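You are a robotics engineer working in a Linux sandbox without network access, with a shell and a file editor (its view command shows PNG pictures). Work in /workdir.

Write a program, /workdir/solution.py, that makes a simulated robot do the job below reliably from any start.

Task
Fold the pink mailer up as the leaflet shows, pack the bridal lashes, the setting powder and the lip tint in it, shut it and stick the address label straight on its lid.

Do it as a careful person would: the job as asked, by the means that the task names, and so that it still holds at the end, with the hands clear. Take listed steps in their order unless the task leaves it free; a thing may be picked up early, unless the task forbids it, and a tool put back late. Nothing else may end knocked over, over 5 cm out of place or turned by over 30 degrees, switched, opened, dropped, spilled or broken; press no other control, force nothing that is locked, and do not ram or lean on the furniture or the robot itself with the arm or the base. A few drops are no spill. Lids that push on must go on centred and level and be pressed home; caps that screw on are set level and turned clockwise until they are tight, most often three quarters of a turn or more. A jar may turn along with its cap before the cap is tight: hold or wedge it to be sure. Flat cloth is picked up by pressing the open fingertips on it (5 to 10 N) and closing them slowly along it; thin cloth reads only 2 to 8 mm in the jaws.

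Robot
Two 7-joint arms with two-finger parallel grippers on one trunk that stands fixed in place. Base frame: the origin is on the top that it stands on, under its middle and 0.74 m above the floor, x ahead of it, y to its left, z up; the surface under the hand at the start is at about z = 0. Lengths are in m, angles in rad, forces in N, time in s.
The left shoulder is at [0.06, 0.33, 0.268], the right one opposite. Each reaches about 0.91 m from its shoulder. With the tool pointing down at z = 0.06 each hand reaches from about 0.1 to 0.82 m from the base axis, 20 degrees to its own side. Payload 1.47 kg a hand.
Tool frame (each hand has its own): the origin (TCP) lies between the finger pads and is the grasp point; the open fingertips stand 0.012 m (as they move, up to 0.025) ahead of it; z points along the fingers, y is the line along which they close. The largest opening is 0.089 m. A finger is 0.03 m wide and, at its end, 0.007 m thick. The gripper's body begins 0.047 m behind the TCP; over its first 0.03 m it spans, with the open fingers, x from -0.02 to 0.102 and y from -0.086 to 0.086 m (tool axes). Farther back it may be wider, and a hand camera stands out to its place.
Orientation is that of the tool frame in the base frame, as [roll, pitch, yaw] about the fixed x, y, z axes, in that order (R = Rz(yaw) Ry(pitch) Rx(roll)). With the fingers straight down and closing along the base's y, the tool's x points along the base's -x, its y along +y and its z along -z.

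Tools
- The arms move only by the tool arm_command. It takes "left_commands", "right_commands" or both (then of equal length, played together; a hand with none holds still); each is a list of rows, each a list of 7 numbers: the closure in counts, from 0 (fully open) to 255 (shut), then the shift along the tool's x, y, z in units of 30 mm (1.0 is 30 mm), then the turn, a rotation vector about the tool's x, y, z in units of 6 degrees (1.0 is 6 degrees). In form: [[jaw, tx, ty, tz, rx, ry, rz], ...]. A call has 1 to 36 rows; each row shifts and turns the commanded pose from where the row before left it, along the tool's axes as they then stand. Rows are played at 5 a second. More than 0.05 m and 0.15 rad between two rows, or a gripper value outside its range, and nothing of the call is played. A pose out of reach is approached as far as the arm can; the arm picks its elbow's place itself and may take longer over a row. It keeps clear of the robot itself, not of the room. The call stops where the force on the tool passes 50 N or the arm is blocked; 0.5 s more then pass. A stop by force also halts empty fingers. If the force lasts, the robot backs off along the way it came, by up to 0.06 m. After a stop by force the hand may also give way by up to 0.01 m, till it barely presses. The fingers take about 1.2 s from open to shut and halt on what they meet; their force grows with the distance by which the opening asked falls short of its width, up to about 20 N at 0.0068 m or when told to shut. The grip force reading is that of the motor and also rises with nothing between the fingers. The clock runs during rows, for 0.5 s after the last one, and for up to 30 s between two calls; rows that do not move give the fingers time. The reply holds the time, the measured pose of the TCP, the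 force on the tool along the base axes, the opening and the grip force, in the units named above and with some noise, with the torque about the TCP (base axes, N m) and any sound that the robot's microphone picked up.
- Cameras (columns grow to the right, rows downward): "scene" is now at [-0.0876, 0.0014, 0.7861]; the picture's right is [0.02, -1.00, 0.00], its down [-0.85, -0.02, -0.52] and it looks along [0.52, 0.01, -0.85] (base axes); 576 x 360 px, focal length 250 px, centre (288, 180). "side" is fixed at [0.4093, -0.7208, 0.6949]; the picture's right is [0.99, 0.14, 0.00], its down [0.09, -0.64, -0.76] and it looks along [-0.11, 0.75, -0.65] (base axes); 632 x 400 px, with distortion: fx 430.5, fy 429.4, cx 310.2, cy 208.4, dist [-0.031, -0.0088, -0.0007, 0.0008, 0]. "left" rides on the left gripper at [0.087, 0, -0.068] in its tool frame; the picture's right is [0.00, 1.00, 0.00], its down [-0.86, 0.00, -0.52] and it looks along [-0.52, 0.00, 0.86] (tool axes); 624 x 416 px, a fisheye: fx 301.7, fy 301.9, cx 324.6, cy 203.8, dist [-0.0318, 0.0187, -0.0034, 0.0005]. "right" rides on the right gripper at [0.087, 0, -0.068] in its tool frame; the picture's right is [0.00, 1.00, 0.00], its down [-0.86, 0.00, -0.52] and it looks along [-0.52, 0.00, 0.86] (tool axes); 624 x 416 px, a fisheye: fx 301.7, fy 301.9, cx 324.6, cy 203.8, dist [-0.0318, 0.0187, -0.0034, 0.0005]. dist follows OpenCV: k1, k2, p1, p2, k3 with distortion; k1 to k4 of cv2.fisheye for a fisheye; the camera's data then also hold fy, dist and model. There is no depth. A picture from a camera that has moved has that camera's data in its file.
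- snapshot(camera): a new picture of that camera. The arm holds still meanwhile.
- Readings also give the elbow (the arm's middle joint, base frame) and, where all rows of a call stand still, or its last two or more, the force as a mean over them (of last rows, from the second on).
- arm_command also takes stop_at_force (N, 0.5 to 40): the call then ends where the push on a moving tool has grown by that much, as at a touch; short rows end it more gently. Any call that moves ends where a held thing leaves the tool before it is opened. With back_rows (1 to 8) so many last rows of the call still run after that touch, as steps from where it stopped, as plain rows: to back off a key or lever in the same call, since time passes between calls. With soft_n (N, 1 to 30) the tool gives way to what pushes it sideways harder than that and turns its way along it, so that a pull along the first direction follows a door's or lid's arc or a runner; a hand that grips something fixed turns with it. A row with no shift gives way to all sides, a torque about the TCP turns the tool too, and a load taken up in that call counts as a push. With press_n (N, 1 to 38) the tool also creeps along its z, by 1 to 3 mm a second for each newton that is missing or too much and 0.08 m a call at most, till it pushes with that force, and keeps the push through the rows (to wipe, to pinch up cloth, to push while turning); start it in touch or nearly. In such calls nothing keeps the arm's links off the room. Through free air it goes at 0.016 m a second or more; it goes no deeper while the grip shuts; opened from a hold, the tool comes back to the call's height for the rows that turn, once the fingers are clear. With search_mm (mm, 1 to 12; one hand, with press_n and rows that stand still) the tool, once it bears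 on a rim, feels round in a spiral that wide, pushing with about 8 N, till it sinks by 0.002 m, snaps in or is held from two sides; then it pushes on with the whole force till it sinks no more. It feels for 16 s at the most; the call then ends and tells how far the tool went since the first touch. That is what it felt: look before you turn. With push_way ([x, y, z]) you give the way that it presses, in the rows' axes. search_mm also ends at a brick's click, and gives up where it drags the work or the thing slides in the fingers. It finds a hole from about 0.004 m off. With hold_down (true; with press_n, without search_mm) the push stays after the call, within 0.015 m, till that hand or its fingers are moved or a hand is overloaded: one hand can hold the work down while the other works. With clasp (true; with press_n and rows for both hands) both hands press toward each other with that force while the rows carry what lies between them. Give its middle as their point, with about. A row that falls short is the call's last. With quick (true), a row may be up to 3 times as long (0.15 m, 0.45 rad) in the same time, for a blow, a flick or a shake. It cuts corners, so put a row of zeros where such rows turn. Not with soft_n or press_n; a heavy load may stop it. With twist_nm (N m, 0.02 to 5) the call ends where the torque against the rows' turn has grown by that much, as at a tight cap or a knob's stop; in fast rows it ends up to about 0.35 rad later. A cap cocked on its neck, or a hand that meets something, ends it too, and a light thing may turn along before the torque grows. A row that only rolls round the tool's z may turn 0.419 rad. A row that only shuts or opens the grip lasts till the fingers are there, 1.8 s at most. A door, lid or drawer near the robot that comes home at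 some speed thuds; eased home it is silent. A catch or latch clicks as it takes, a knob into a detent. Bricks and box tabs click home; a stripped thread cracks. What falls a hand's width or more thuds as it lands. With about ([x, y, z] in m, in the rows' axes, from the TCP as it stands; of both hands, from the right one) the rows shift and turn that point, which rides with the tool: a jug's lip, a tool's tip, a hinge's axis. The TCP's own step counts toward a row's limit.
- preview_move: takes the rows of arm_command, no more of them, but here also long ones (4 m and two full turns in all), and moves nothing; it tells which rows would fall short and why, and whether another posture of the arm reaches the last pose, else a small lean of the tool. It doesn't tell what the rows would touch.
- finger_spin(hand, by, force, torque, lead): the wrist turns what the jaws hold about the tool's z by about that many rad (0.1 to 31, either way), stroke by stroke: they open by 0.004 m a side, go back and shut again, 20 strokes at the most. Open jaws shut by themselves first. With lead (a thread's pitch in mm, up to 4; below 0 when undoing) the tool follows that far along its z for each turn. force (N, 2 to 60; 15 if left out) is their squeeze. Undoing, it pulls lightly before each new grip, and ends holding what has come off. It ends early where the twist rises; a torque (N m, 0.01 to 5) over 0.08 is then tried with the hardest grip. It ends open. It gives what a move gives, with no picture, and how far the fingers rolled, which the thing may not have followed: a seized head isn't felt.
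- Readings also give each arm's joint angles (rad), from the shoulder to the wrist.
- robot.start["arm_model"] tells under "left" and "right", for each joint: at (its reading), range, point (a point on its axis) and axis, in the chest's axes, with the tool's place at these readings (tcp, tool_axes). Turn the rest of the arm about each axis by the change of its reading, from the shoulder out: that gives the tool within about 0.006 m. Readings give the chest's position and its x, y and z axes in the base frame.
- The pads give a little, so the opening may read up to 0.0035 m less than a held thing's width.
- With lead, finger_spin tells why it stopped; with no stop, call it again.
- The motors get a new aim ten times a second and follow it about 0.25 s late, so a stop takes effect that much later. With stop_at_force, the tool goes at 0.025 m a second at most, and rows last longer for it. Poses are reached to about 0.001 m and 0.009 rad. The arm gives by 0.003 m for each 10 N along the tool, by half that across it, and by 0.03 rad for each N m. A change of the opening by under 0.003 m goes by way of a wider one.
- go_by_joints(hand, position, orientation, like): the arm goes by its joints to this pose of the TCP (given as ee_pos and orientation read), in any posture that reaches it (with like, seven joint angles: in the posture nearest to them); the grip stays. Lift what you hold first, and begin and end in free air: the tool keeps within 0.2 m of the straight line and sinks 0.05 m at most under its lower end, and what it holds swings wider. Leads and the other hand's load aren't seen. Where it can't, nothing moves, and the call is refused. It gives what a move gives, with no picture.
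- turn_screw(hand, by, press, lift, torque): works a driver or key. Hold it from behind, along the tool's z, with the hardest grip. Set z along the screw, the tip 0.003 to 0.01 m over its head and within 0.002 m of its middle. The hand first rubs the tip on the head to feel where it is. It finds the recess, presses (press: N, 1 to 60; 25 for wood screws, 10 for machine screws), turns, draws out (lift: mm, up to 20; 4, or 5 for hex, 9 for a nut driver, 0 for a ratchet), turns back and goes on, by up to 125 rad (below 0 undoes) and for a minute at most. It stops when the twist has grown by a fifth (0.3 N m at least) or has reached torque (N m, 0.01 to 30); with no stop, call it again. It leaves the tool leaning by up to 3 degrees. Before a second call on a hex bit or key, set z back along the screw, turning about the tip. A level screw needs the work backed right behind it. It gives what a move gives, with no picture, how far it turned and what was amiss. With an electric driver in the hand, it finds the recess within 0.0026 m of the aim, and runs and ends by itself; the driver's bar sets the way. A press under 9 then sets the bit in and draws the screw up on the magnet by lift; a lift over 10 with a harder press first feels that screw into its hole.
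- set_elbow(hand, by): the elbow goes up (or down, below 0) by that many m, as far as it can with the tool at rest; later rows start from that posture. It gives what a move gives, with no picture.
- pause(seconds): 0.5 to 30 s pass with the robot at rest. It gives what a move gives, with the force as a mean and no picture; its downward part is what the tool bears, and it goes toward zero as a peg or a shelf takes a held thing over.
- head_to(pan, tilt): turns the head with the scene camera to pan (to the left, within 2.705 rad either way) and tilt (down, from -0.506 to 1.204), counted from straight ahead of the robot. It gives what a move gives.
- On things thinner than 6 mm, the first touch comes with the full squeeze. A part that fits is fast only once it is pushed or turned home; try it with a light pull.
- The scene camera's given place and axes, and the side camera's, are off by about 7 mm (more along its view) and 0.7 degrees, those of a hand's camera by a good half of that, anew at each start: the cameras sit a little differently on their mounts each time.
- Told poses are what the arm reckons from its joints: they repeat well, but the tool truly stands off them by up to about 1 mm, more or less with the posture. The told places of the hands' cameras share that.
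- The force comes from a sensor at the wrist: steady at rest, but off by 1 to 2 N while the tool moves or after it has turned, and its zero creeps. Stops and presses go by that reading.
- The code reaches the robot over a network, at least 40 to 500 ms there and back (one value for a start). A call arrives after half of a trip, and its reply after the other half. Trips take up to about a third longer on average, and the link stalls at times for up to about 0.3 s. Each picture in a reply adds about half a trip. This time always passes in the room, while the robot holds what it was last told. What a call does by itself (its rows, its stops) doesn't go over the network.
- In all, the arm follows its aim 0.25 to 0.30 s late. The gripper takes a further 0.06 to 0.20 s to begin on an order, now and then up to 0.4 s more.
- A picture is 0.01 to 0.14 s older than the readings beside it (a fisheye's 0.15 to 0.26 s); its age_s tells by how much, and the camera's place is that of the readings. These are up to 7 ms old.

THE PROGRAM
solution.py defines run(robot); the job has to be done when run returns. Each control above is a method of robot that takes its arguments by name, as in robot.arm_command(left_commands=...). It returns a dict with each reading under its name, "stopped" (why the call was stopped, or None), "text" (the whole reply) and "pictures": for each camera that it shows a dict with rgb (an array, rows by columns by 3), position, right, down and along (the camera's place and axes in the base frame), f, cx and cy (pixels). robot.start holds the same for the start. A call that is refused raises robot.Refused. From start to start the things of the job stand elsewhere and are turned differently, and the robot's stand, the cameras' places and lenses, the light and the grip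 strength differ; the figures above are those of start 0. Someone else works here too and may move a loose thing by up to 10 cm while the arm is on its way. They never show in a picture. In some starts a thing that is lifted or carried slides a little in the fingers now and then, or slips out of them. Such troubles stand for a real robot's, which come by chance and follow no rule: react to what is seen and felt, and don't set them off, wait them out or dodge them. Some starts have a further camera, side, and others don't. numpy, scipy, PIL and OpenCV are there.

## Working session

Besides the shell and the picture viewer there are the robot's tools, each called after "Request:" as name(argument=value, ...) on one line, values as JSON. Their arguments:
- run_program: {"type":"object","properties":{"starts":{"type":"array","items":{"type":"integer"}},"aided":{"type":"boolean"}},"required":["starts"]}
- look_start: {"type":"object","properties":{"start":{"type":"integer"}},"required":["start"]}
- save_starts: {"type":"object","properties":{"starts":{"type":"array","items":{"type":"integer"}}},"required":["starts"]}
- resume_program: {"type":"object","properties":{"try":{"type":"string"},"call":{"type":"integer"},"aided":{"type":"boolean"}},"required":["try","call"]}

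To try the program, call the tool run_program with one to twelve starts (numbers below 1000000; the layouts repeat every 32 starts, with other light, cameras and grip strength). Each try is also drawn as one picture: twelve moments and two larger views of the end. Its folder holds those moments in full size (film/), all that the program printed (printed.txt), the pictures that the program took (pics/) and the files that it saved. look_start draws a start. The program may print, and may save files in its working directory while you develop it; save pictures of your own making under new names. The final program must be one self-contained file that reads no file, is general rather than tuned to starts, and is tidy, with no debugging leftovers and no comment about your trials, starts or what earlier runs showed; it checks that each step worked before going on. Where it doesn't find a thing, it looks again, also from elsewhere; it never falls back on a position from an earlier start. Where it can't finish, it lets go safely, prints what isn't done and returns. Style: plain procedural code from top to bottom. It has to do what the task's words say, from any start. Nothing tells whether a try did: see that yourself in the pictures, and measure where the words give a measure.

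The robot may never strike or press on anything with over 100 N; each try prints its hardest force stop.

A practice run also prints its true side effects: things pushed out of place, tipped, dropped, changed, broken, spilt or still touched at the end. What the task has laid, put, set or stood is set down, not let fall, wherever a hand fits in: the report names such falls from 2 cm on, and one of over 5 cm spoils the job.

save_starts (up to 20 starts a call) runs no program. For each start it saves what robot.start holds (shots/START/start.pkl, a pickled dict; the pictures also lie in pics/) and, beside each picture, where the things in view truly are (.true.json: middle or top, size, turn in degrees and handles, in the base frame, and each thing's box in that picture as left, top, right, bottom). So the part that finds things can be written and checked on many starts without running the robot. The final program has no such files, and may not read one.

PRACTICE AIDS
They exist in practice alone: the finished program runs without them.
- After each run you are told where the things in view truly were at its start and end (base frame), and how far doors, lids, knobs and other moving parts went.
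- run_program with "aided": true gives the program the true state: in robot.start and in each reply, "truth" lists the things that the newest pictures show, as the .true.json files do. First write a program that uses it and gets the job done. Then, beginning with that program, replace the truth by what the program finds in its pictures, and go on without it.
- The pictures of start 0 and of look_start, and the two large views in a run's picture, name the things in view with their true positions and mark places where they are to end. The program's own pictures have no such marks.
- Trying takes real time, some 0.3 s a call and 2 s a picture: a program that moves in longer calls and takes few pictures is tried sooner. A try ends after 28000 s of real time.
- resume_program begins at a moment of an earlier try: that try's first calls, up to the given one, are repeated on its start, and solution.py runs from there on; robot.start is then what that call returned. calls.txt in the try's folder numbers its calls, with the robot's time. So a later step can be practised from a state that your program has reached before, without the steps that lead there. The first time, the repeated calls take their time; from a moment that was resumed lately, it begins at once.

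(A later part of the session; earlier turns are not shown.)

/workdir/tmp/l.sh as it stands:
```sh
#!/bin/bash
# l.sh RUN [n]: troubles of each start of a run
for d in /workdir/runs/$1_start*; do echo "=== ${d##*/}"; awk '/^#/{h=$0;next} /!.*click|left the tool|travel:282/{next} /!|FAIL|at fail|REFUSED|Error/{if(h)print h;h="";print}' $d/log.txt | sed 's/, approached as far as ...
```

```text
truly, at the start (base frame, m): pink mailer middle [0.076, -0.174, 0.002], turned -89.0 degrees; bridal lashes middle [0.025, 0.19, 0.013], turned -90.0 degrees; pink mailer inside top [0.08, -0.174, 0.003], turned -89.0 degrees; setting powder middle [0.181, 0.19, 0.013], turned -90.0 degrees; lip tint middle [0.103, 0.19, 0.014], turned -90.0 degrees; address label middle [-0.003, -0.468, 0.076], turned -106.0 degrees; leaflet middle [0.533, -0.137, 0.133], turned -85.0 degrees; shorts middle [0.608, -0.531, 0.028], its own corners (two of the hem, then the upper outer ends) [[0.533, -0.539, 0.001], [0.623, -0.438, 0.002], [0.573, -0.481, 0.023], [0.707, -0.492, 0.001]], the middle of its top edge [0.669, -0.477, 0.017], 20% lying open; pink mailer tuck flap middle [0.327, -0.169, 0.002], turned to -0.0 degrees (shut 90.0, open 0.0); folded shorts middle [0.34, -0.748, 0.024], turned 0.0 degrees; pink mailer left lid wing middle [0.243, -0.063, 0.002], turned to 0.0 degrees (shut 90.0, open 0.0); folded shorts middle [0.34, -0.755, 0.008], turned 0.0 degrees; pyjama top middle [0.629, 0.206, 0.035], its own corners (two of the hem, then the upper outer ends) [[0.653, 0.146, 0.001], [0.606, 0.197, 0.001], [0.64, 0.312, 0.001], [0.668, 0.231, 0.001]], the middle of its top edge [0.65, 0.222, 0.077], 17% lying open; pink mailer right lid wing middle [0.248, -0.278, 0.002], turned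 to 0.0 degrees (shut 90.0, open 0.0); pink mailer lid middle [0.246, -0.17, 0.002], turned to -0.0 degrees (shut 90.0, open 0.0); label feeder middle [0.056, -0.485, 0.038], turned -106.0 degrees
truly, at the end (base frame, m): pink mailer middle [0.259, -0.029, 0.002], turned 34.0 degrees; bridal lashes middle [0.252, -0.027, 0.029], turned 34.0 degrees; pink mailer inside top [0.256, -0.026, 0.003], turned 34.0 degrees; setting powder middle [0.252, -0.019, 0.012], turned -56.0 degrees; lip tint middle [0.251, -0.027, 0.047], turned 34.0 degrees; address label middle [0.25, -0.033, 0.071], turned 35.0 degrees; pink mailer right wall top middle [0.333, 0.022, 0.071], turned to 90.7 degrees (shut 90.0, open 0.0); pink mailer left wall top middle [0.184, -0.08, 0.07], turned to 91.0 degrees (shut 90.0, open 0.0); pink mailer right back ear middle [0.317, 0.045, 0.034], turned to 89.5 degrees (shut 90.0, open 0.0); pink mailer right lid wing middle [0.322, 0.016, 0.044], turned to 99.4 degrees (shut 90.0, open 0.0); pink mailer right outer wall middle [0.336, 0.024, 0.036], turned to 89.6 degrees (shut 90.0, open 0.0); pink mailer right inner wall middle [0.33, 0.019, 0.037], turned to 88.7 degrees (shut 90.0, open 0.0); pink mailer front wall middle [0.288, -0.072, 0.036], turned to 89.2 degrees (shut 90.0, open 0.0); order tray middle [0.105, 0.19, 0.006], turned -90.0 degrees; pink mailer back wall middle [0.23, 0.013, 0.036], turned to 91.1 degrees (shut 90.0, open 0.0); pink mailer tuck flap middle [0.286, -0.07, 0.036], turned to 88.7 degrees (shut 90.0, open 0.0)
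truly, parts that move: pink mailer tuck flap turns from 90 (shut) to 0 (open) degrees: -0 at the start, -26.8 to 114.5 on the way, 88.7 at the end; pink mailer left lid wing turns from 90 (shut) to 0 (open) degrees: 0 at the start, -0.2 to 172 on the way, 99.6 at the end; pink mailer right lid wing turns from 90 (shut) to 0 (open) degrees: 0 at the start, 0 to 172 on the way, 99.4 at the end; pink mailer lid turns from 90 (shut) to 0 (open) degrees: -0 at the start, -67.9 to 91 on the way, 91 at the end; pink mailer right back ear turns from 90 (shut) to 0 (open) degrees: 0 at the start, -68.1 to 169.4 on the way, 89.5 at the end; pink mailer right inner wall turns from 90 (shut) to 0 (open) degrees: -0 at the start, -0 to 98.4 on the way, 88.7 at the end; pink mailer right wall top turns from 90 (shut) to 0 (open) degrees: -0 at the start, -0 to 94.7 on the way, 90.7 at the end; pink mailer back wall turns from 90 (shut) to 0 (open) degrees: -0 at the start, -0.1 to 159.2 on the way, 91.1 at the end
The mailer is folded, packed, shut and labelled.

start 157: the program ran to its end; ended at 1146 s after 499 calls; force stops 0; side effects: none; picture: runs/111_start157/film.png
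truly, at the start (base frame, m): pink mailer middle [0.127, -0.141, 0.002], turned -107.0 degrees; bridal lashes middle [0.03, 0.188, 0.013], turned -89.0 degrees; pink mailer inside top [0.13, -0.142, 0.003], turned -107.0 degrees; setting powder middle [0.186, 0.19, 0.013], turned -89.0 degrees; lip tint middle [0.108, 0.189, 0.014], turned -89.0 degrees; address label middle [0.024, -0.496, 0.076], turned -73.0 degrees; leaflet middle [0.545, -0.116, 0.133], turned -94.0 degrees; shorts middle [0.608, -0.531, 0.028], its own corners (two of the hem, then the upper outer ends) [[0.533, -0.538, 0.001], [0.624, -0.438, 0.002], [0.573, -0.481, 0.023], [0.708, -0.492, 0.001]], the middle of its top edge [0.669, -0.477, 0.017], 20% lying open; pyjama top middle [0.629, 0.206, 0.035], its own corners (two of the hem, then the upper outer ends) [[0.653, 0.147, 0.001], [0.606, 0.197, 0.001], [0.639, 0.312, 0.001], [0.668, 0.231, 0.001]], the middle of its top edge [0.65, 0.222, 0.077], 17% lying open; pink mailer left lid wing middle [0.32, -0.086, 0.002], turned to 0.0 degrees (shut 90.0, open 0.0); pink mailer tuck flap middle [0.367, -0.212, 0.002], turned to -0.0 degrees (shut 90.0, open 0.0); pink mailer right lid wing middle [0.259, -0.292, 0.002], turned to 0.0 degrees (shut 90.0, open 0.0); pink mailer left back ear middle [0.24, -0.057, 0.002], turned to 0.0 degrees (shut 90.0, open 0.0); pink mailer lid middle [0.29, -0.189, 0.002], turned to -0.0 degrees (shut 90.0, open 0.0); folded shorts middle [0.34, -0.748, 0.024], turned 0.0 degrees; pink mailer right back ear middle [0.176, -0.273, 0.002], turned to 0.0 degrees (shut 90.0, open 0.0)
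truly, at the end (base frame, m): pink mailer middle [0.275, -0.041, 0.002], turned 29.0 degrees; bridal lashes middle [0.272, -0.038, 0.029], turned 27.0 degrees; pink mailer inside top [0.273, -0.037, 0.003], turned 29.0 degrees; lip tint middle [0.27, -0.037, 0.047], turned 28.0 degrees; address label middle [0.267, -0.04, 0.07], turned 28.0 degrees; pink mailer right wall top middle [0.354, 0.003, 0.07], turned to 91.1 degrees (shut 90.0, open 0.0); pink mailer left wall top middle [0.196, -0.084, 0.071], turned to 90.2 degrees (shut 90.0, open 0.0); pink mailer left front ear middle [0.21, -0.11, 0.035], turned to 90.0 degrees (shut 90.0, open 0.0); pink mailer right back ear middle [0.34, 0.028, 0.034], turned to 89.5 degrees (shut 90.0, open 0.0); pink mailer front wall middle [0.3, -0.086, 0.036], turned to 89.1 degrees (shut 90.0, open 0.0); pink mailer back wall middle [0.25, 0.004, 0.036], turned to 91.1 degrees (shut 90.0, open 0.0); pink mailer tuck flap middle [0.299, -0.083, 0.035], turned to 88.1 degrees (shut 90.0, open 0.0); order tray middle [0.11, 0.189, 0.006], turned -89.0 degrees; pink mailer right lid wing middle [0.342, -0.001, 0.043], turned to 100.0 degrees (shut 90.0, open 0.0); pink mailer left lid wing middle [0.206, -0.076, 0.043], turned to 100.0 degrees (shut 90.0, open 0.0); pink mailer right outer wall middle [0.357, 0.005, 0.036], turned to 89.6 degrees (shut 90.0, open 0.0)
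truly, parts that move: pink mailer left lid wing turns from 90 (shut) to 0 (open) degrees: 0 at the start, -0.6 to 172 on the way, 100 at the end; pink mailer tuck flap turns from 90 (shut) to 0 (open) degrees: -0 at the start, -26.7 to 114.6 on the way, 88.1 at the end; pink mailer right lid wing turns from 90 (shut) to 0 (open) degrees: 0 at the start, 0 to 172 on the way, 100 at the end; pink mailer left back ear turns from 90 (shut) to 0 (open) degrees: 0 at the start, -68.1 to 166.2 on the way, 90 at the end; pink mailer lid turns from 90 (shut) to 0 (open) degrees: -0 at the start, -69.7 to 91.5 on the way, 91.5 at the end; pink mailer right back ear turns from 90 (shut) to 0 (open) degrees: 0 at the start, -68.1 to 168.6 on the way, 89.5 at the end; pink mailer back wall turns from 90 (shut) to 0 (open) degrees: -0 at the start, -0.1 to 159.2 on the way, 91.1 at the end; pink mailer right outer wall turns from 90 (shut) to 0 (open) degrees: -0 at the start, -0 to 90.5 on the way, 89.6 at the end
The mailer is folded, packed, shut and labelled.

start 133: the program ran to its end; ended at 822 s after 408 calls; force stops 0; side effects: none; picture: runs/111_start133/film.png
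truly, at the start (base frame, m): pink mailer middle [0.275, -0.071, 0.002], turned 63.0 degrees; bridal lashes middle [0.371, -0.386, 0.013], turned 91.0 degrees; pink mailer inside top [0.272, -0.069, 0.003], turned 63.0 degrees; setting powder middle [0.215, -0.388, 0.013], turned 91.0 degrees; lip tint middle [0.293, -0.387, 0.014], turned 91.0 degrees; address label middle [0.407, 0.29, 0.076], turned 94.0 degrees; folded pyjama top middle [0.075, -0.622, 0.031], turned 90.0 degrees; folded pyjama top middle [0.078, -0.616, 0.01], turned 89.0 degrees; pink mailer right front ear middle [0.402, -0.01, 0.002], turned to -0.0 degrees (shut 90.0, open 0.0); pink mailer front wall middle [0.351, -0.111, 0.002], turned to 0.0 degrees (shut 90.0, open 0.0); pink mailer right outer wall middle [0.334, 0.043, 0.002], turned to -0.0 degrees (shut 90.0, open 0.0); pink mailer right wall top middle [0.352, 0.076, 0.002], turned to -0.0 degrees (shut 90.0, open 0.0); pink mailer right inner wall middle [0.369, 0.109, 0.002], turned to -0.0 degrees (shut 90.0, open 0.0); pink mailer left front ear middle [0.298, -0.21, 0.002], turned to -0.0 degrees (shut 90.0, open 0.0); pink mailer right back ear middle [0.252, 0.068, 0.002], turned to 0.0 degrees (shut 90.0, open 0.0); pink mailer back wall middle [0.199, -0.031, 0.002], turned to -0.0 degrees (shut 90.0, open 0.0)
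truly, at the end (base frame, m): pink mailer middle [0.36, -0.023, 0.002], turned 111.0 degrees; bridal lashes middle [0.358, -0.025, 0.029], turned -68.0 degrees; pink mailer inside top [0.357, -0.025, 0.003], turned 111.0 degrees; setting powder middle [0.353, -0.027, 0.012], turned 111.0 degrees; address label middle [0.356, -0.019, 0.07], turned 112.0 degrees; label feeder middle [0.346, 0.286, 0.038], turned 94.0 degrees; pink mailer right wall top middle [0.328, 0.061, 0.07], turned to 91.5 degrees (shut 90.0, open 0.0); pink mailer left wall top middle [0.393, -0.108, 0.07], turned to 91.2 degrees (shut 90.0, open 0.0); pink mailer right front ear middle [0.355, 0.071, 0.035], turned to 89.5 degrees (shut 90.0, open 0.0); pink mailer left back ear middle [0.367, -0.117, 0.034], turned to 90.0 degrees (shut 90.0, open 0.0); pink mailer right outer wall middle [0.327, 0.064, 0.036], turned to 89.6 degrees (shut 90.0, open 0.0); pink mailer left outer wall middle [0.394, -0.111, 0.036], turned to 89.6 degrees (shut 90.0, open 0.0); pink mailer right inner wall middle [0.329, 0.057, 0.037], turned to 87.9 degrees (shut 90.0, open 0.0); pink mailer right lid wing middle [0.331, 0.048, 0.043], turned to 99.8 degrees (shut 90.0, open 0.0); pink mailer left lid wing middle [0.386, -0.096, 0.044], turned to 102.5 degrees (shut 90.0, open 0.0); pink mailer left inner wall middle [0.392, -0.104, 0.037], turned to 88.2 degrees (shut 90.0, open 0.0)
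truly, parts that move: pink mailer right front ear turns from 90 (shut) to 0 (open) degrees: -0 at the start, -4.6 to 161.2 on the way, 89.5 at the end; pink mailer front wall turns from 90 (shut) to 0 (open) degrees: 0 at the start, 0 to 137.1 on the way, 89.1 at the end; pink mailer right outer wall turns from 90 (shut) to 0 (open) degrees: -0 at the start, -0 to 90.5 on the way, 89.6 at the end; pink mailer right wall top turns from 90 (shut) to 0 (open) degrees: -0 at the start, -0 to 92.5 on the way, 91.5 at the end; pink mailer right inner wall turns from 90 (shut) to 0 (open) degrees: -0 at the start, -0 to 109.8 on the way, 87.9 at the end; pink mailer left front ear turns from 90 (shut) to 0 (open) degrees: -0 at the start, -4.6 to 164.5 on the way, 89.9 at the end; pink mailer right back ear turns from 90 (shut) to 0 (open) degrees: 0 at the start, -73.5 to 166.8 on the way, 89.9 at the end; pink mailer back wall turns from 90 (shut) to 0 (open) degrees: -0 at the start, -0 to 161 on the way, 91.1 at the end
The mailer is folded, packed, shut and labelled.

start 152: the program ran to its end; ended at 800 s after 405 calls; force stops 0; side effects: none; picture: runs/111_start152/film.png
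truly, at the start (base frame, m): pink mailer middle [0.185, 0.027, 0.002], turned 93.0 degrees; bridal lashes middle [0.269, -0.284, 0.013], turned -178.0 degrees; pink mailer inside top [0.181, 0.027, 0.003], turned 93.0 degrees; setting powder middle [0.274, -0.44, 0.013], turned -178.0 degrees; lip tint middle [0.272, -0.362, 0.014], turned -178.0 degrees; address label middle [0.288, 0.402, 0.076], turned 83.0 degrees; pink mailer front wall middle [0.271, 0.032, 0.002], turned to 0.0 degrees (shut 90.0, open 0.0); pink mailer left front ear middle [0.276, -0.081, 0.002], turned to -0.0 degrees (shut 90.0, open 0.0); pink mailer right front ear middle [0.263, 0.144, 0.002], turned to -0.0 degrees (shut 90.0, open 0.0); pink mailer left outer wall middle [0.192, -0.101, 0.002], turned to -0.0 degrees (shut 90.0, open 0.0); folded pyjama top middle [-0.025, -0.522, 0.031], turned 90.0 degrees; pink mailer left wall top middle [0.194, -0.139, 0.002], turned to -0.0 degrees (shut 90.0, open 0.0); folded pyjama top middle [-0.022, -0.516, 0.01], turned 89.0 degrees; pink mailer left inner wall middle [0.196, -0.176, 0.002], turned to -0.0 degrees (shut 90.0, open 0.0); pink mailer right outer wall middle [0.178, 0.155, 0.002], turned to -0.0 degrees (shut 90.0, open 0.0); pink mailer right wall top middle [0.176, 0.192, 0.002], turned to -0.0 degrees (shut 90.0, open 0.0)
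truly, at the end (base frame, m): pink mailer middle [0.296, -0.035, 0.002], turned 98.0 degrees; bridal lashes middle [0.293, -0.036, 0.029], turned -83.0 degrees; pink mailer inside top [0.292, -0.035, 0.003], turned 98.0 degrees; setting powder middle [0.288, -0.035, 0.012], turned -83.0 degrees; lip tint middle [0.293, -0.038, 0.047], turned -83.0 degrees; address label middle [0.291, -0.03, 0.07], turned 99.0 degrees; pink mailer right wall top middle [0.284, 0.055, 0.07], turned to 92.6 degrees (shut 90.0, open 0.0); pink mailer left wall top middle [0.308, -0.124, 0.07], turned to 91.8 degrees (shut 90.0, open 0.0); order tray middle [0.272, -0.364, 0.006], turned -178.0 degrees; pink mailer right outer wall middle [0.284, 0.058, 0.036], turned to 89.6 degrees (shut 90.0, open 0.0); pink mailer left outer wall middle [0.308, -0.127, 0.036], turned to 89.6 degrees (shut 90.0, open 0.0); pink mailer left back ear middle [0.28, -0.127, 0.034], turned to 90.0 degrees (shut 90.0, open 0.0); pink mailer right inner wall middle [0.285, 0.051, 0.037], turned to 86.8 degrees (shut 90.0, open 0.0); pink mailer right lid wing middle [0.284, 0.042, 0.043], turned to 100.4 degrees (shut 90.0, open 0.0); pink mailer left lid wing middle [0.304, -0.112, 0.043], turned to 99.9 degrees (shut 90.0, open 0.0); pink mailer left inner wall middle [0.307, -0.12, 0.037], turned to 87.6 degrees (shut 90.0, open 0.0)
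truly, parts that move: pink mailer front wall turns from 90 (shut) to 0 (open) degrees: 0 at the start, 0 to 136.9 on the way, 89.1 at the end; pink mailer left front ear turns from 90 (shut) to 0 (open) degrees: -0 at the start, -4.3 to 166.8 on the way, 90 at the end; pink mailer right front ear turns from 90 (shut) to 0 (open) degrees: -0 at the start, -4.3 to 163.6 on the way, 89.5 at the end; pink mailer left outer wall turns from 90 (shut) to 0 (open) degrees: -0 at the start, -0 to 90.4 on the way, 89.6 at the end; pink mailer left wall top turns from 90 (shut) to 0 (open) degrees: -0 at the start, -0 to 94.1 on the way, 91.8 at the end; pink mailer left inner wall turns from 90 (shut) to 0 (open) degrees: -0 at the start, -0 to 99.2 on the way, 87.6 at the end; pink mailer right outer wall turns from 90 (shut) to 0 (open) degrees: -0 at the start, -0 to 90.5 on the way, 89.6 at the end; pink mailer right wall top turns from 90 (shut) to 0 (open) degrees: -0 at the start, -0 to 94.3 on the way, 92.6 at the end
The mailer is folded, packed, shut and labelled.
```

```bash
cd /workdir && tmp/l.sh 111 14 2>&1 | cut -c1-220 | head -150
```

```text
=== 111_start102
# pack the bridal lashes t723.5
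  FAIL it is not seen in the mailer pack:1251 
  at fail t769 L(-1,4,148)F(-2,0,1)o88.9 R(246,40,235)F(-2,1,0)o88.9 fw=90/90 bw=85/86 l=-26/-32 tf=6/4 d=0.7,-2.8,-0.5
# make room for the label t1067.1
   ! t1089 right hand out of reach (row 17: joint 1 at its end (1 is at the shoulder); short by 0.009 m and 0.087 rad) slide:759 present_lid:1384
  FAIL a hand was stopped on its way slide:759 present_lid:1384
  at fail t1089 L(-48,-138,35)F(-4,-3,1)o50.0 R(-1,78,36)F(1,4,2)o50.0 fw=89/90 bw=91/90 l=90/90 tf=90/90 llw=100/90 rlw=100/90 d=-26.4,-29.9,77.6
   ! t1099 left hand out of reach (row 4: the arm would meet the other arm; short by 0.017 m and 0.0 rad) travel:293 park:597
  FAIL an arm could not get to its place travel:295 park:597
  at fail t1099 L(-112,2,219)F(-2,1,1)o50.0 R(109,-5,83)F(-1,1,0)o50.0 fw=89/90 bw=91/90 l=90/90 llw=100/90 rlw=100/90
   ! t1136 right hand out of reach (row 16: joint 1 at its end (1 is at the shoulder); short by 0.007 m and 0.052 rad) slide:759 present_lid:1384
  FAIL a hand was stopped on its way slide:759 present_lid:1384
  at fail t1136 L(-58,-136,33)F(-5,-1,2)o50.0 R(4,76,35)F(0,4,2)o50.0 fw=89/90 bw=91/90 l=90/90 lwt=86/90 liw=94/90 llw=100/90 rwt=85/90 riw=94/90 rlw=100/90
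   ! t1146 left hand out of reach (row 4: the arm would meet the other arm; short by 0.016 m and 0.0 rad) travel:293 park:597
=== 111_start119
The mailer is folded, packed, shut and labelled.
=== 111_start133
The mailer is folded, packed, shut and labelled.
=== 111_start135
The mailer is folded, packed, shut and labelled.
=== 111_start136
# pack the bridal lashes t629.8
  FAIL the fingers missed it pick_up:1219 pack:1241
  at fail t659 L(-346,-341,11)F(-1,1,4)o24.4 R(245,42,236)F(1,-3,0)o88.8 bw=83/86 l=-23/-32 tf=5/6 d=0.6,-1.8,-0.1
  FAIL the fingers missed it pick_up:1219 pack:1241
  at fail t684 L(-348,-318,11)F(-1,0,4)o24.8 R(245,42,236)F(1,-3,0)o88.8 bw=83/86 l=-23/-32 tf=5/6 d=0.5,-1.8,-0.1
  FAIL the fingers missed it pick_up:1219 pack:1241
  at fail t705 L(-355,-293,10)F(-1,1,4)o24.8 R(245,42,236)F(0,-3,0)o88.8 bw=83/86 l=-23/-32 tf=5/6 d=0.5,-1.8,-0.0
  FAIL the fingers missed it pick_up:1219 pack:1241
  at fail t725 L(-360,-270,10)F(-1,0,4)o24.8 R(245,42,236)F(1,-3,0)o88.8 bw=83/86 l=-23/-32 tf=5/6 d=0.5,-1.7,-0.1
=== 111_start137
The mailer is folded, packed, shut and labelled.
=== 111_start139
The mailer is folded, packed, shut and labelled.
=== 111_start144
# raise the back wall t292.1
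   ! t334 stopped in row 3 (right hand): force 50 N hold:322 push_back:1006
  FAIL a hand was stopped on its way hold:322 push_back:1006
  at fail t334 L(-211,139,236)F(0,0,0)o88.9 R(70,-15,7)F(3,-5,18)o0.0 fw=81/82 bw=46/46 d=1.3,-1,0.1
The mailer is folded, packed, shut and labelled.
=== 111_start146
The mailer is folded, packed, shut and labelled.
=== 111_start147
# pack the lip tint t707.0
  FAIL it is not seen in the mailer pack:1251 
  at fail t743 L(0,4,162)F(-1,0,0)o88.7 R(246,42,235)F(0,0,0)o88.7 fw=89/90 bw=85/86 l=-32/-33 tf=6/4 lwt=94/90 liw=85/90 d=0.2,0.1,-0.3
  FAIL it is no longer there pick_up:1213 pack:1241
  at fail t771 L(-276,-127,45)F(-1,0,1)o88.7 R(246,42,235)F(0,0,0)o88.7 lwt=94/90 liw=85/90 d=0.4,0.2,-0.3
# fold the other wing t861.0
  FAIL the wing was not caught fold_wing:1284 
  at fail t897 L(-1,-52,39)F(0,0,1)o2.9 R(149,57,119)F(0,0,0)o72.0 fw=89/90 bw=90/86 lwt=94/90 liw=85/90 rlw=100/0 d=-13.5,0,0.1 tilt=1
=== 111_start152
The mailer is folded, packed, shut and labelled.
=== 111_start157
The mailer is folded, packed, shut and labelled.
```

```bash
cd /workdir && wc -l dev/*.py && cat dev/core.py dev/main.py
```

```text
   26 dev/arm.py
  331 dev/core.py
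  102 dev/dbg.py
  130 dev/dry.py
  382 dev/fold.py
   63 dev/main.py
   18 dev/mk.py
   13 dev/off.py
  186 dev/room.py
  256 dev/see.py
  300 dev/shut.py
   46 dev/vis.py
 1853 total
import re
from collections import defaultdict
from contextlib import suppress

import cv2
import numpy as np
from scipy import ndimage
from scipy.spatial.transform import Rotation

HANDS = ('left', 'right')
SIDES = (1, -1)
LEFTWARD = {'left': 1, 'right': -1}
SHOULDER = {'left': np.array([60.0, 330.0, 268.0]), 'right': np.array([60.0, -330.0, 268.0])}
FINGERS_DOWN = np.diag([1.0, -1.0, -1.0])
UP = np.array([0.0, 0.0, 1.0])
OPEN = 88.8
TIP = (0, 0, 25)
LID_SAG = -33
ROOM_CORNER = np.array([-500, -800, 0])
FRONT_CREASE, BACK_CREASE = np.array([0, -51.5, 1.5]), np.array([0, 51.5, 1.5])
# Balls that cover a hand: centre in the tool's frame, radius, and the share of the opening by which each moves aside.
HAND_BALLS = np.array([(0, 0, 8, 20, 0.4), (0, 0, 8, 20, -0.4), (0, 30, -35, 25, 0.3), (0, -30, -35, 25, -0.3), (0, 0, -75, 52, 0),
                       (-35, 0, -100, 30, 0), (89, 0, -80, 28, 0), (0, 0, -160, 45, 0), (0, 0, -240, 55, 0)])
POWDER, LASHES, TINT, LABEL = 'setting powder', 'bridal lashes', 'lip tint', 'address label'
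SIZE = {POWDER: (56, 56, 17), LASHES: (100, 50, 17), TINT: (105, 24, 19), LABEL: (89, 44, 0)}
TOP = {POWDER: 21, LASHES: 21, TINT: 23, LABEL: 76}

S = {'aim': {}, 'gap': {}, 'table': {}, 'things': {}, 'room': np.full((1, 1, 1), 99.0), 'packed': [], 'clicked': False,
     'carrier': None, 'load': None, 'labeller': None, 'slant': 0, 'retreat': None, 'reviewed': None}
M = defaultdict(float)


class Failed(Exception):
    pass


def expect(condition, trouble):
    if not condition:
        raise Failed(trouble)


# ---------------------------------------------------------------- geometry

def turn(axis, degrees):
    if isinstance(axis, str):
        axis = np.eye(3)['xyz'.index(axis)]
    return cv2.Rodrigues(np.radians(degrees) * np.array(axis, float))[0]


def heading(degrees):
    return np.array([np.cos(np.radians(degrees)), np.sin(np.radians(degrees)), 0.0])


def bearing(vector):
    return np.degrees(np.arctan2(vector[..., 1], vector[..., 0]))


def wrap(degrees, period=360):
    return (degrees + period / 2) % period - period / 2


def mailer_place():
    return np.array([M['x'], M['y'], M['yaw']])


def mailer_axes():
    return turn('z', M['yaw'])


def to_base(points):
    return np.asarray(points, float) @ mailer_axes().T + (M['x'], M['y'], 0)


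def to_mailer(points):
    return (np.asarray(points, float) - (M['x'], M['y'], 0)) @ mailer_axes()


def squared(yaw):
    """The nearest yaw at which the mailer lies square across the robot's front."""
    return yaw - wrap(yaw - 90, 180)


def hand_on(side):
    """The hand on the mailer's right (+1) or left (-1)."""
    return 'left' if side * heading(M['yaw'])[1] > 0 else 'right'


def side_of(hand):
    return 1 if hand_on(1) == hand else -1


def partner(hand):
    return HANDS[hand == 'left']


def nearer_hand(name):
    return HANDS[int(S['things'][name][0][1] < 0)]


def tool(azimuth, pitch=0, roll=0):
    """Tool axes with the camera toward the azimuth; pitch swings the fingers that way, roll to its left."""
    return turn('z', azimuth) @ FINGERS_DOWN @ turn('y', pitch) @ turn('x', roll)


def at(point, axes, spot=TIP):
    """The pose that puts a spot of the tool on a point of the mailer's frame."""
    axes = mailer_axes() @ axes
    return to_base(point) - axes @ np.array(spot, float), axes


def swung(where, pivot, axis, degrees):
    """A pose turned about an axis of the mailer's frame."""
    rotation = mailer_axes() @ turn(axis, degrees) @ mailer_axes().T
    return to_base(pivot) + rotation @ (where[0] - to_base(pivot)), rotation @ where[1]


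def ahead(gap):
    """How far the fingertips stand ahead of the TCP at an opening."""
    return np.sqrt(55 ** 2 - (gap / 2 - 9) ** 2) - 29.3


# ---------------------------------------------------------------- motion

def note(reply):
    S['reply'] = reply
    S['clicked'] |= 'click' in reply.get('text', '')
    return reply


def pose(hand):
    reply = S['reply']
    return 1000 * np.array(reply[hand + '_ee_pos']), Rotation.from_euler('xyz', reply[hand + '_orientation']).as_matrix()


def force(hand):
    return np.array(S['reply'].get(hand + '_mean force', S['reply'][hand + '_force']))


def opening(hand):
    return 1000 * S['reply'][hand + '_opening']


def wait(seconds):
    note(S['robot'].pause(seconds=seconds))


def line(start, end, step=45.0, swing=0.14):
    shift = end[0] - start[0]
    spin = Rotation.from_matrix(start[1].T @ end[1]).as_rotvec()
    count = max(1, int(np.ceil(max(np.linalg.norm(shift) / step, np.linalg.norm(spin) / swing) - 1e-6)))
    return [(start[0] + shift * k / count, start[1] @ Rotation.from_rotvec(spin * k / count).as_matrix(), *end[2:])
            for k in range(1, count + 1)]


def way_back(hand, path):
    """The way that a stopped hand came, backward from where it stands."""
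    reached = np.argmin([abs(balls(where[:2]) - balls(pose(hand))).sum() for where in path])
    return path[:max(reached, 1)][::-1]


def play(ways, step=45.0, **options):
    """Moves the hands through their waypoints (position, axes[, opening]). Tells whether they got through."""
    paths, starts, S['retreat'] = {}, dict(S['aim']), None
    for hand, way in ways.items():
        paths[hand], gap = [], S['gap'][hand]
        for start, end in zip([S['aim'][hand]] + way, way):
            gap = end[2] if len(end) > 2 else gap
            paths[hand] += line(start, (*end[:2], gap), step)
    first = 0
    while first < (length := max(len(path) for path in paths.values())):
        commands = {}
        for hand, path in paths.items():
            rows = commands[hand + '_commands'] = []
            for k in range(first, min(length, first + 36)):
                position, axes, S['gap'][hand] = path[min(k, len(path) - 1)]
                before, frame = S['aim'][hand]
                rows.append([float(np.clip(255 * (1 - S['gap'][hand] / OPEN), 0, 255))]
                            + (frame.T @ (position - before) / 30).tolist()
                            + (Rotation.from_matrix(frame.T @ axes).as_rotvec(degrees=True) / 6).tolist())
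                S['aim'][hand] = (position, axes)
        reply = note(S['robot'].arm_command(**commands, **options))
        cut = re.search(r'(?:stopped|out of reach).*?row (\d+)', reply['text'])
        first += int(cut.group(1)) if cut else 36
        if cut or reply['stopped']:
            settle(*HANDS if reply['stopped'] else paths)
            if 'left the tool' not in reply['text']:
                S['retreat'] = {hand: way_back(hand, [starts[hand]] + path[:first]) for hand, path in paths.items()}
                return False
            for hand, path in paths.items():
                path[first:first + 1] = [where for end in path[first:first + 1] for where in line(S['aim'][hand], end)]
        elif 'press_n' in options:
            for hand in paths:
                S['aim'][hand] = shifted(pose(hand), -force(hand) / [2, 2, 3])
    return True


def move(ways, **options):
    expect(play(ways, **options), 'a hand was stopped on its way')


def shifted(where, by):
    return where[0] + np.array(by, float), where[1]


def nudge(hand, by, **options):
    return play({hand: [shifted(S['aim'][hand], by)]}, **options)


def settle(*hands):
    """Takes the measured pose of hands in free air as their aim."""
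    for hand in hands:
        S['aim'][hand] = pose(hand)


def wrist(where):
    return where[0] - 247 * where[1][:, 2]


def twist_and_lean(hand, where):
    """Splits an attitude into a turn about the vertical, within the wrist's range, and a lean."""
    along = where[1][:, 2]
    axis = np.cross(-UP, along)
    lean = axis / (np.linalg.norm(axis) + 1e-12) * np.arccos(np.clip(-along[2], -1, 1))
    ways = [where[0] - SHOULDER[hand], wrist(where) - SHOULDER[hand], Rotation.from_rotvec(-lean).apply(where[1][:, 0])]
    return np.unwrap(bearing(np.array(ways)) + (0, 17 * LEFTWARD[hand], 0), period=360)[-1], lean


def balls(where):
    return where[0] + (HAND_BALLS[:, :3] + HAND_BALLS[:, 4:] * (0, sum(where[2:]), 0)) @ where[1].T


def clearance(points):
    return ndimage.map_coordinates(S['room'], np.moveaxis(points - ROOM_CORNER, -1, 0) / 10, order=1, mode='nearest')


def spare_reach(hand, wrists):
    distance = np.linalg.norm(wrists - SHOULDER[hand], axis=-1)
    apart = np.linalg.norm((wrists - SHOULDER[partner(hand)])[..., :2], axis=-1)
    past_trunk = np.maximum(wrists[..., 0] - 72, LEFTWARD[hand] * wrists[..., 1])
    return np.minimum.reduce([distance - 222, 655 - distance, apart - 240, past_trunk])


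def spare(hand, where):
    return min(spare_reach(hand, wrist(where)), *clearance(balls(where)) - HAND_BALLS[:, 3])


def clear_of(other, where):
    """The pose, shifted level as far as it takes to keep clear of the other hand."""
    away = (balls(where) - balls(other)).mean(0) * [1, 1, 0]
    for shift in range(0, 150, 5):
        moved = shifted(where, shift * away / np.linalg.norm(away))
        if (np.linalg.norm(balls(moved)[:, None] - balls(other), axis=2) - HAND_BALLS[:, 3] - HAND_BALLS[:, 3:4]).min() > 25:
            break
    return moved


def route(hand, goal, height, other=None):
    """Waypoints up to a height that clears the mailer, across round the arm's own base, and down to the goal."""
    start, foot = S['aim'][hand], SHOULDER[hand] * [1, 1, 0]
    ends = [np.hstack([where[0] - foot, bearing(where[0] - foot), *twist_and_lean(hand, where)]) for where in (start, goal)]
    wound = ends[0][3] + LEFTWARD[hand] * np.clip(np.degrees(S['reply'][hand + '_joint angles'][6]), -90, 90)
    ends[0][4] = wound + wrap(ends[0][4] - wound)
    change, nearest = ends[1] - ends[0], min(225, *(np.hypot(*end[:2]) for end in ends))
    count = max(np.linalg.norm(change[:3]) / 42, abs(change[3]) / 10, np.linalg.norm([np.radians(change[4]), *change[5:]]) / 0.13)
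    card = to_base(np.vstack([outline[1] for outline in folded(M).values()]))
    across = []
    for x, y, z, way, twist, *lean in np.linspace(*ends, 2 + int(count)):
        where = foot + max(np.hypot(x, y), nearest) * heading(way) + z * UP, Rotation.from_rotvec(lean).as_matrix() @ tool(twist)
        for centre, radius in zip(balls(where), HAND_BALLS[:, 3] + 10):
            under = card[np.linalg.norm((card - centre)[:, :2], axis=1) < radius, 2]
            height = max(height, under.max(initial=0) + radius + z - centre[2])
        across.append(where)
    across = [(np.maximum(position, (-np.inf, -np.inf, height)), axes) for position, axes in across]
    for k, where in enumerate(across[1:-1], 1):
        out = heading(bearing(where[0] - foot))
        where = shifted(where, out * max(range(-120, 81, 10), key=lambda by: min(spare(hand, shifted(where, by * out)), 15) - abs(by) / 8))
        across[k] = clear_of(other, where) if other else where
    return across[:1] + [(*where, *goal[2:]) for where in across[1:]] + [goal]


def elbow_swing(hand):
    """How far the elbow stands off the upright plane through shoulder and wrist."""
    return abs((1000 * np.array(S['reply'][hand + '_elbow']) - SHOULDER[hand]) @ heading(bearing(wrist(pose(hand)) - SHOULDER[hand]) + 90))


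def raise_elbow(hand, swing=130):
    if elbow_swing(hand) > swing and abs(S['reply'][hand + '_joint angles'][2]) < 1.4:
        note(S['robot'].set_elbow(hand=hand, by=0.3))


def travel(goals, height=130):
    idle = [S['aim'][hand] for hand in HANDS if hand not in goals]
    done = play({hand: route(hand, goal, height, *idle) for hand, goal in goals.items()})
    settle(*goals)
    expect(done, 'an arm could not get to its place')
    for hand in goals:
        raise_elbow(hand)


def straighten(hand):
    """Untwists an arm whose upper link has wound round on the way."""
    joints = S['reply'][hand + '_joint angles']
    if abs(joints[2]) > 0.6 or elbow_swing(hand) > 80:
        position, axes = pose(hand)
        radial = np.radians(bearing(wrist((position, axes)) - SHOULDER[hand]))
        twist, mirror = radial - np.radians(twist_and_lean(hand, (position, axes))[0]), -LEFTWARD[hand]
        like = [mirror * radial, joints[1] * np.cos(joints[2]), 0, joints[3], 0, joints[5], mirror * twist]
        with suppress(S['robot'].Refused):
            note(S['robot'].go_by_joints(hand=hand, position=(position / 1000).tolist(), like=like,
                                         orientation=Rotation.from_matrix(axes).as_euler('xyz').tolist()))
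        settle(hand)


def hold(hand, against=(0, 0, 0), push=30):
    """Presses the card down under the fingertips, by stages, leaning against the push to come."""
    wanted, stiffness = np.clip(force(hand), -3, 3) + mailer_axes() @ against + push * UP, 3
    for _ in range(16):
        excess = force(hand) - wanted
        if abs(excess).max() < 3.5:
            break
        step = np.clip(excess / (4, 4, stiffness), -2.5, 2.5)
        move({hand: [shifted(S['aim'][hand], step)] * 3})
        if step[2] < -2:
            stiffness = max(stiffness, (wanted + excess - force(hand))[2] / step[2])
    expect(excess[2] > -push / 2, 'the fingers found nothing to press on')


def let_up(hand, by=20):
    play({hand: [shifted(pose(hand), UP * by)]})
    settle(hand)



# ---------------------------------------------------------------- the job

def withdraw():
    """Backs out of a stopped move, puts back what a hand carries, lets go of the mailer and takes both hands up and aside."""
    load, carrier, S['load'], S['carrier'] = S['load'], S['carrier'], None, None
    if S['retreat']:
        play(S['retreat'])
    if load and opening(load[0]) > 10:
        travel({load[0]: shifted(load[1], 75 * UP)})
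        set_down(*load)
    for hand in HANDS:
        where = pose(hand)
        if where[0][2] < 240 and hand != S['labeller']:
            play({hand: [(*where, max(opening(hand), 24)), shifted(where, 20 * UP - 30 * where[1][:, 2])]})
    for hand in sorted(HANDS, key=lambda hand: hand == carrier):
        park(hand, height=260)


def attempt(aim, step, *arguments):
    """Runs a step, up to four times. Tells whether it worked."""
    for _ in range(4):
        try:
            step(*arguments)
            return True
        except (Failed, S['robot'].Refused) as trouble:
            print(f'Trying to {aim}: {trouble}.')
        with suppress(Failed, S['robot'].Refused):
            withdraw()
    return False


def plan():
    """The steps of the job. Which wall is creased first depends on whether the lid lies toward the robot or away from it."""
    if hand_on(1) == 'left':
        side = -1
        creasing = [('raise the front wall', raise_front, -side), ('crease the back wall', lever_back, side)]
    else:
        side = side_of(HANDS[int(M['y'] < 0)])
        creasing = [('crease the back wall', lift_lid, side), ('crease the front wall', lever_front, side),
                    ('raise the front wall', raise_front, -side)]
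    return [*creasing, ('raise the back wall', push_back, side), ('lock one side', make_side, side), ('lock the other side', make_side, -side),
            *[(f'pack the {name}', pack, name) for name in (POWDER, LASHES, TINT)],
            ('fold one wing', fold_wing, side), ('fold the other wing', fold_wing, -side), ('bend the tuck flap', bend_tuck, -side),
            ('shut the lid', close_lid, side), ('make room for the label', present_lid), ('take the label', take_label),
            ('lay the label on', lay_label), ('press the label down', press_label)]


def run(robot):
    S['robot'] = robot
    note(robot.start)
    settle(*HANDS)
    S['gap'] = {hand: opening(hand) for hand in HANDS}
    if not attempt('find the things', survey):
        print('Nothing is done.')
        return
    steps = plan()
    while steps and attempt(*steps[0]):
        steps.pop(0)
    S['labeller'] = None
    attempt('clear the hands', withdraw)
    print('Not done: ' + ', '.join(step[0] for step in steps) + '.' if steps else 'The mailer is folded, packed, shut and labelled.')
```

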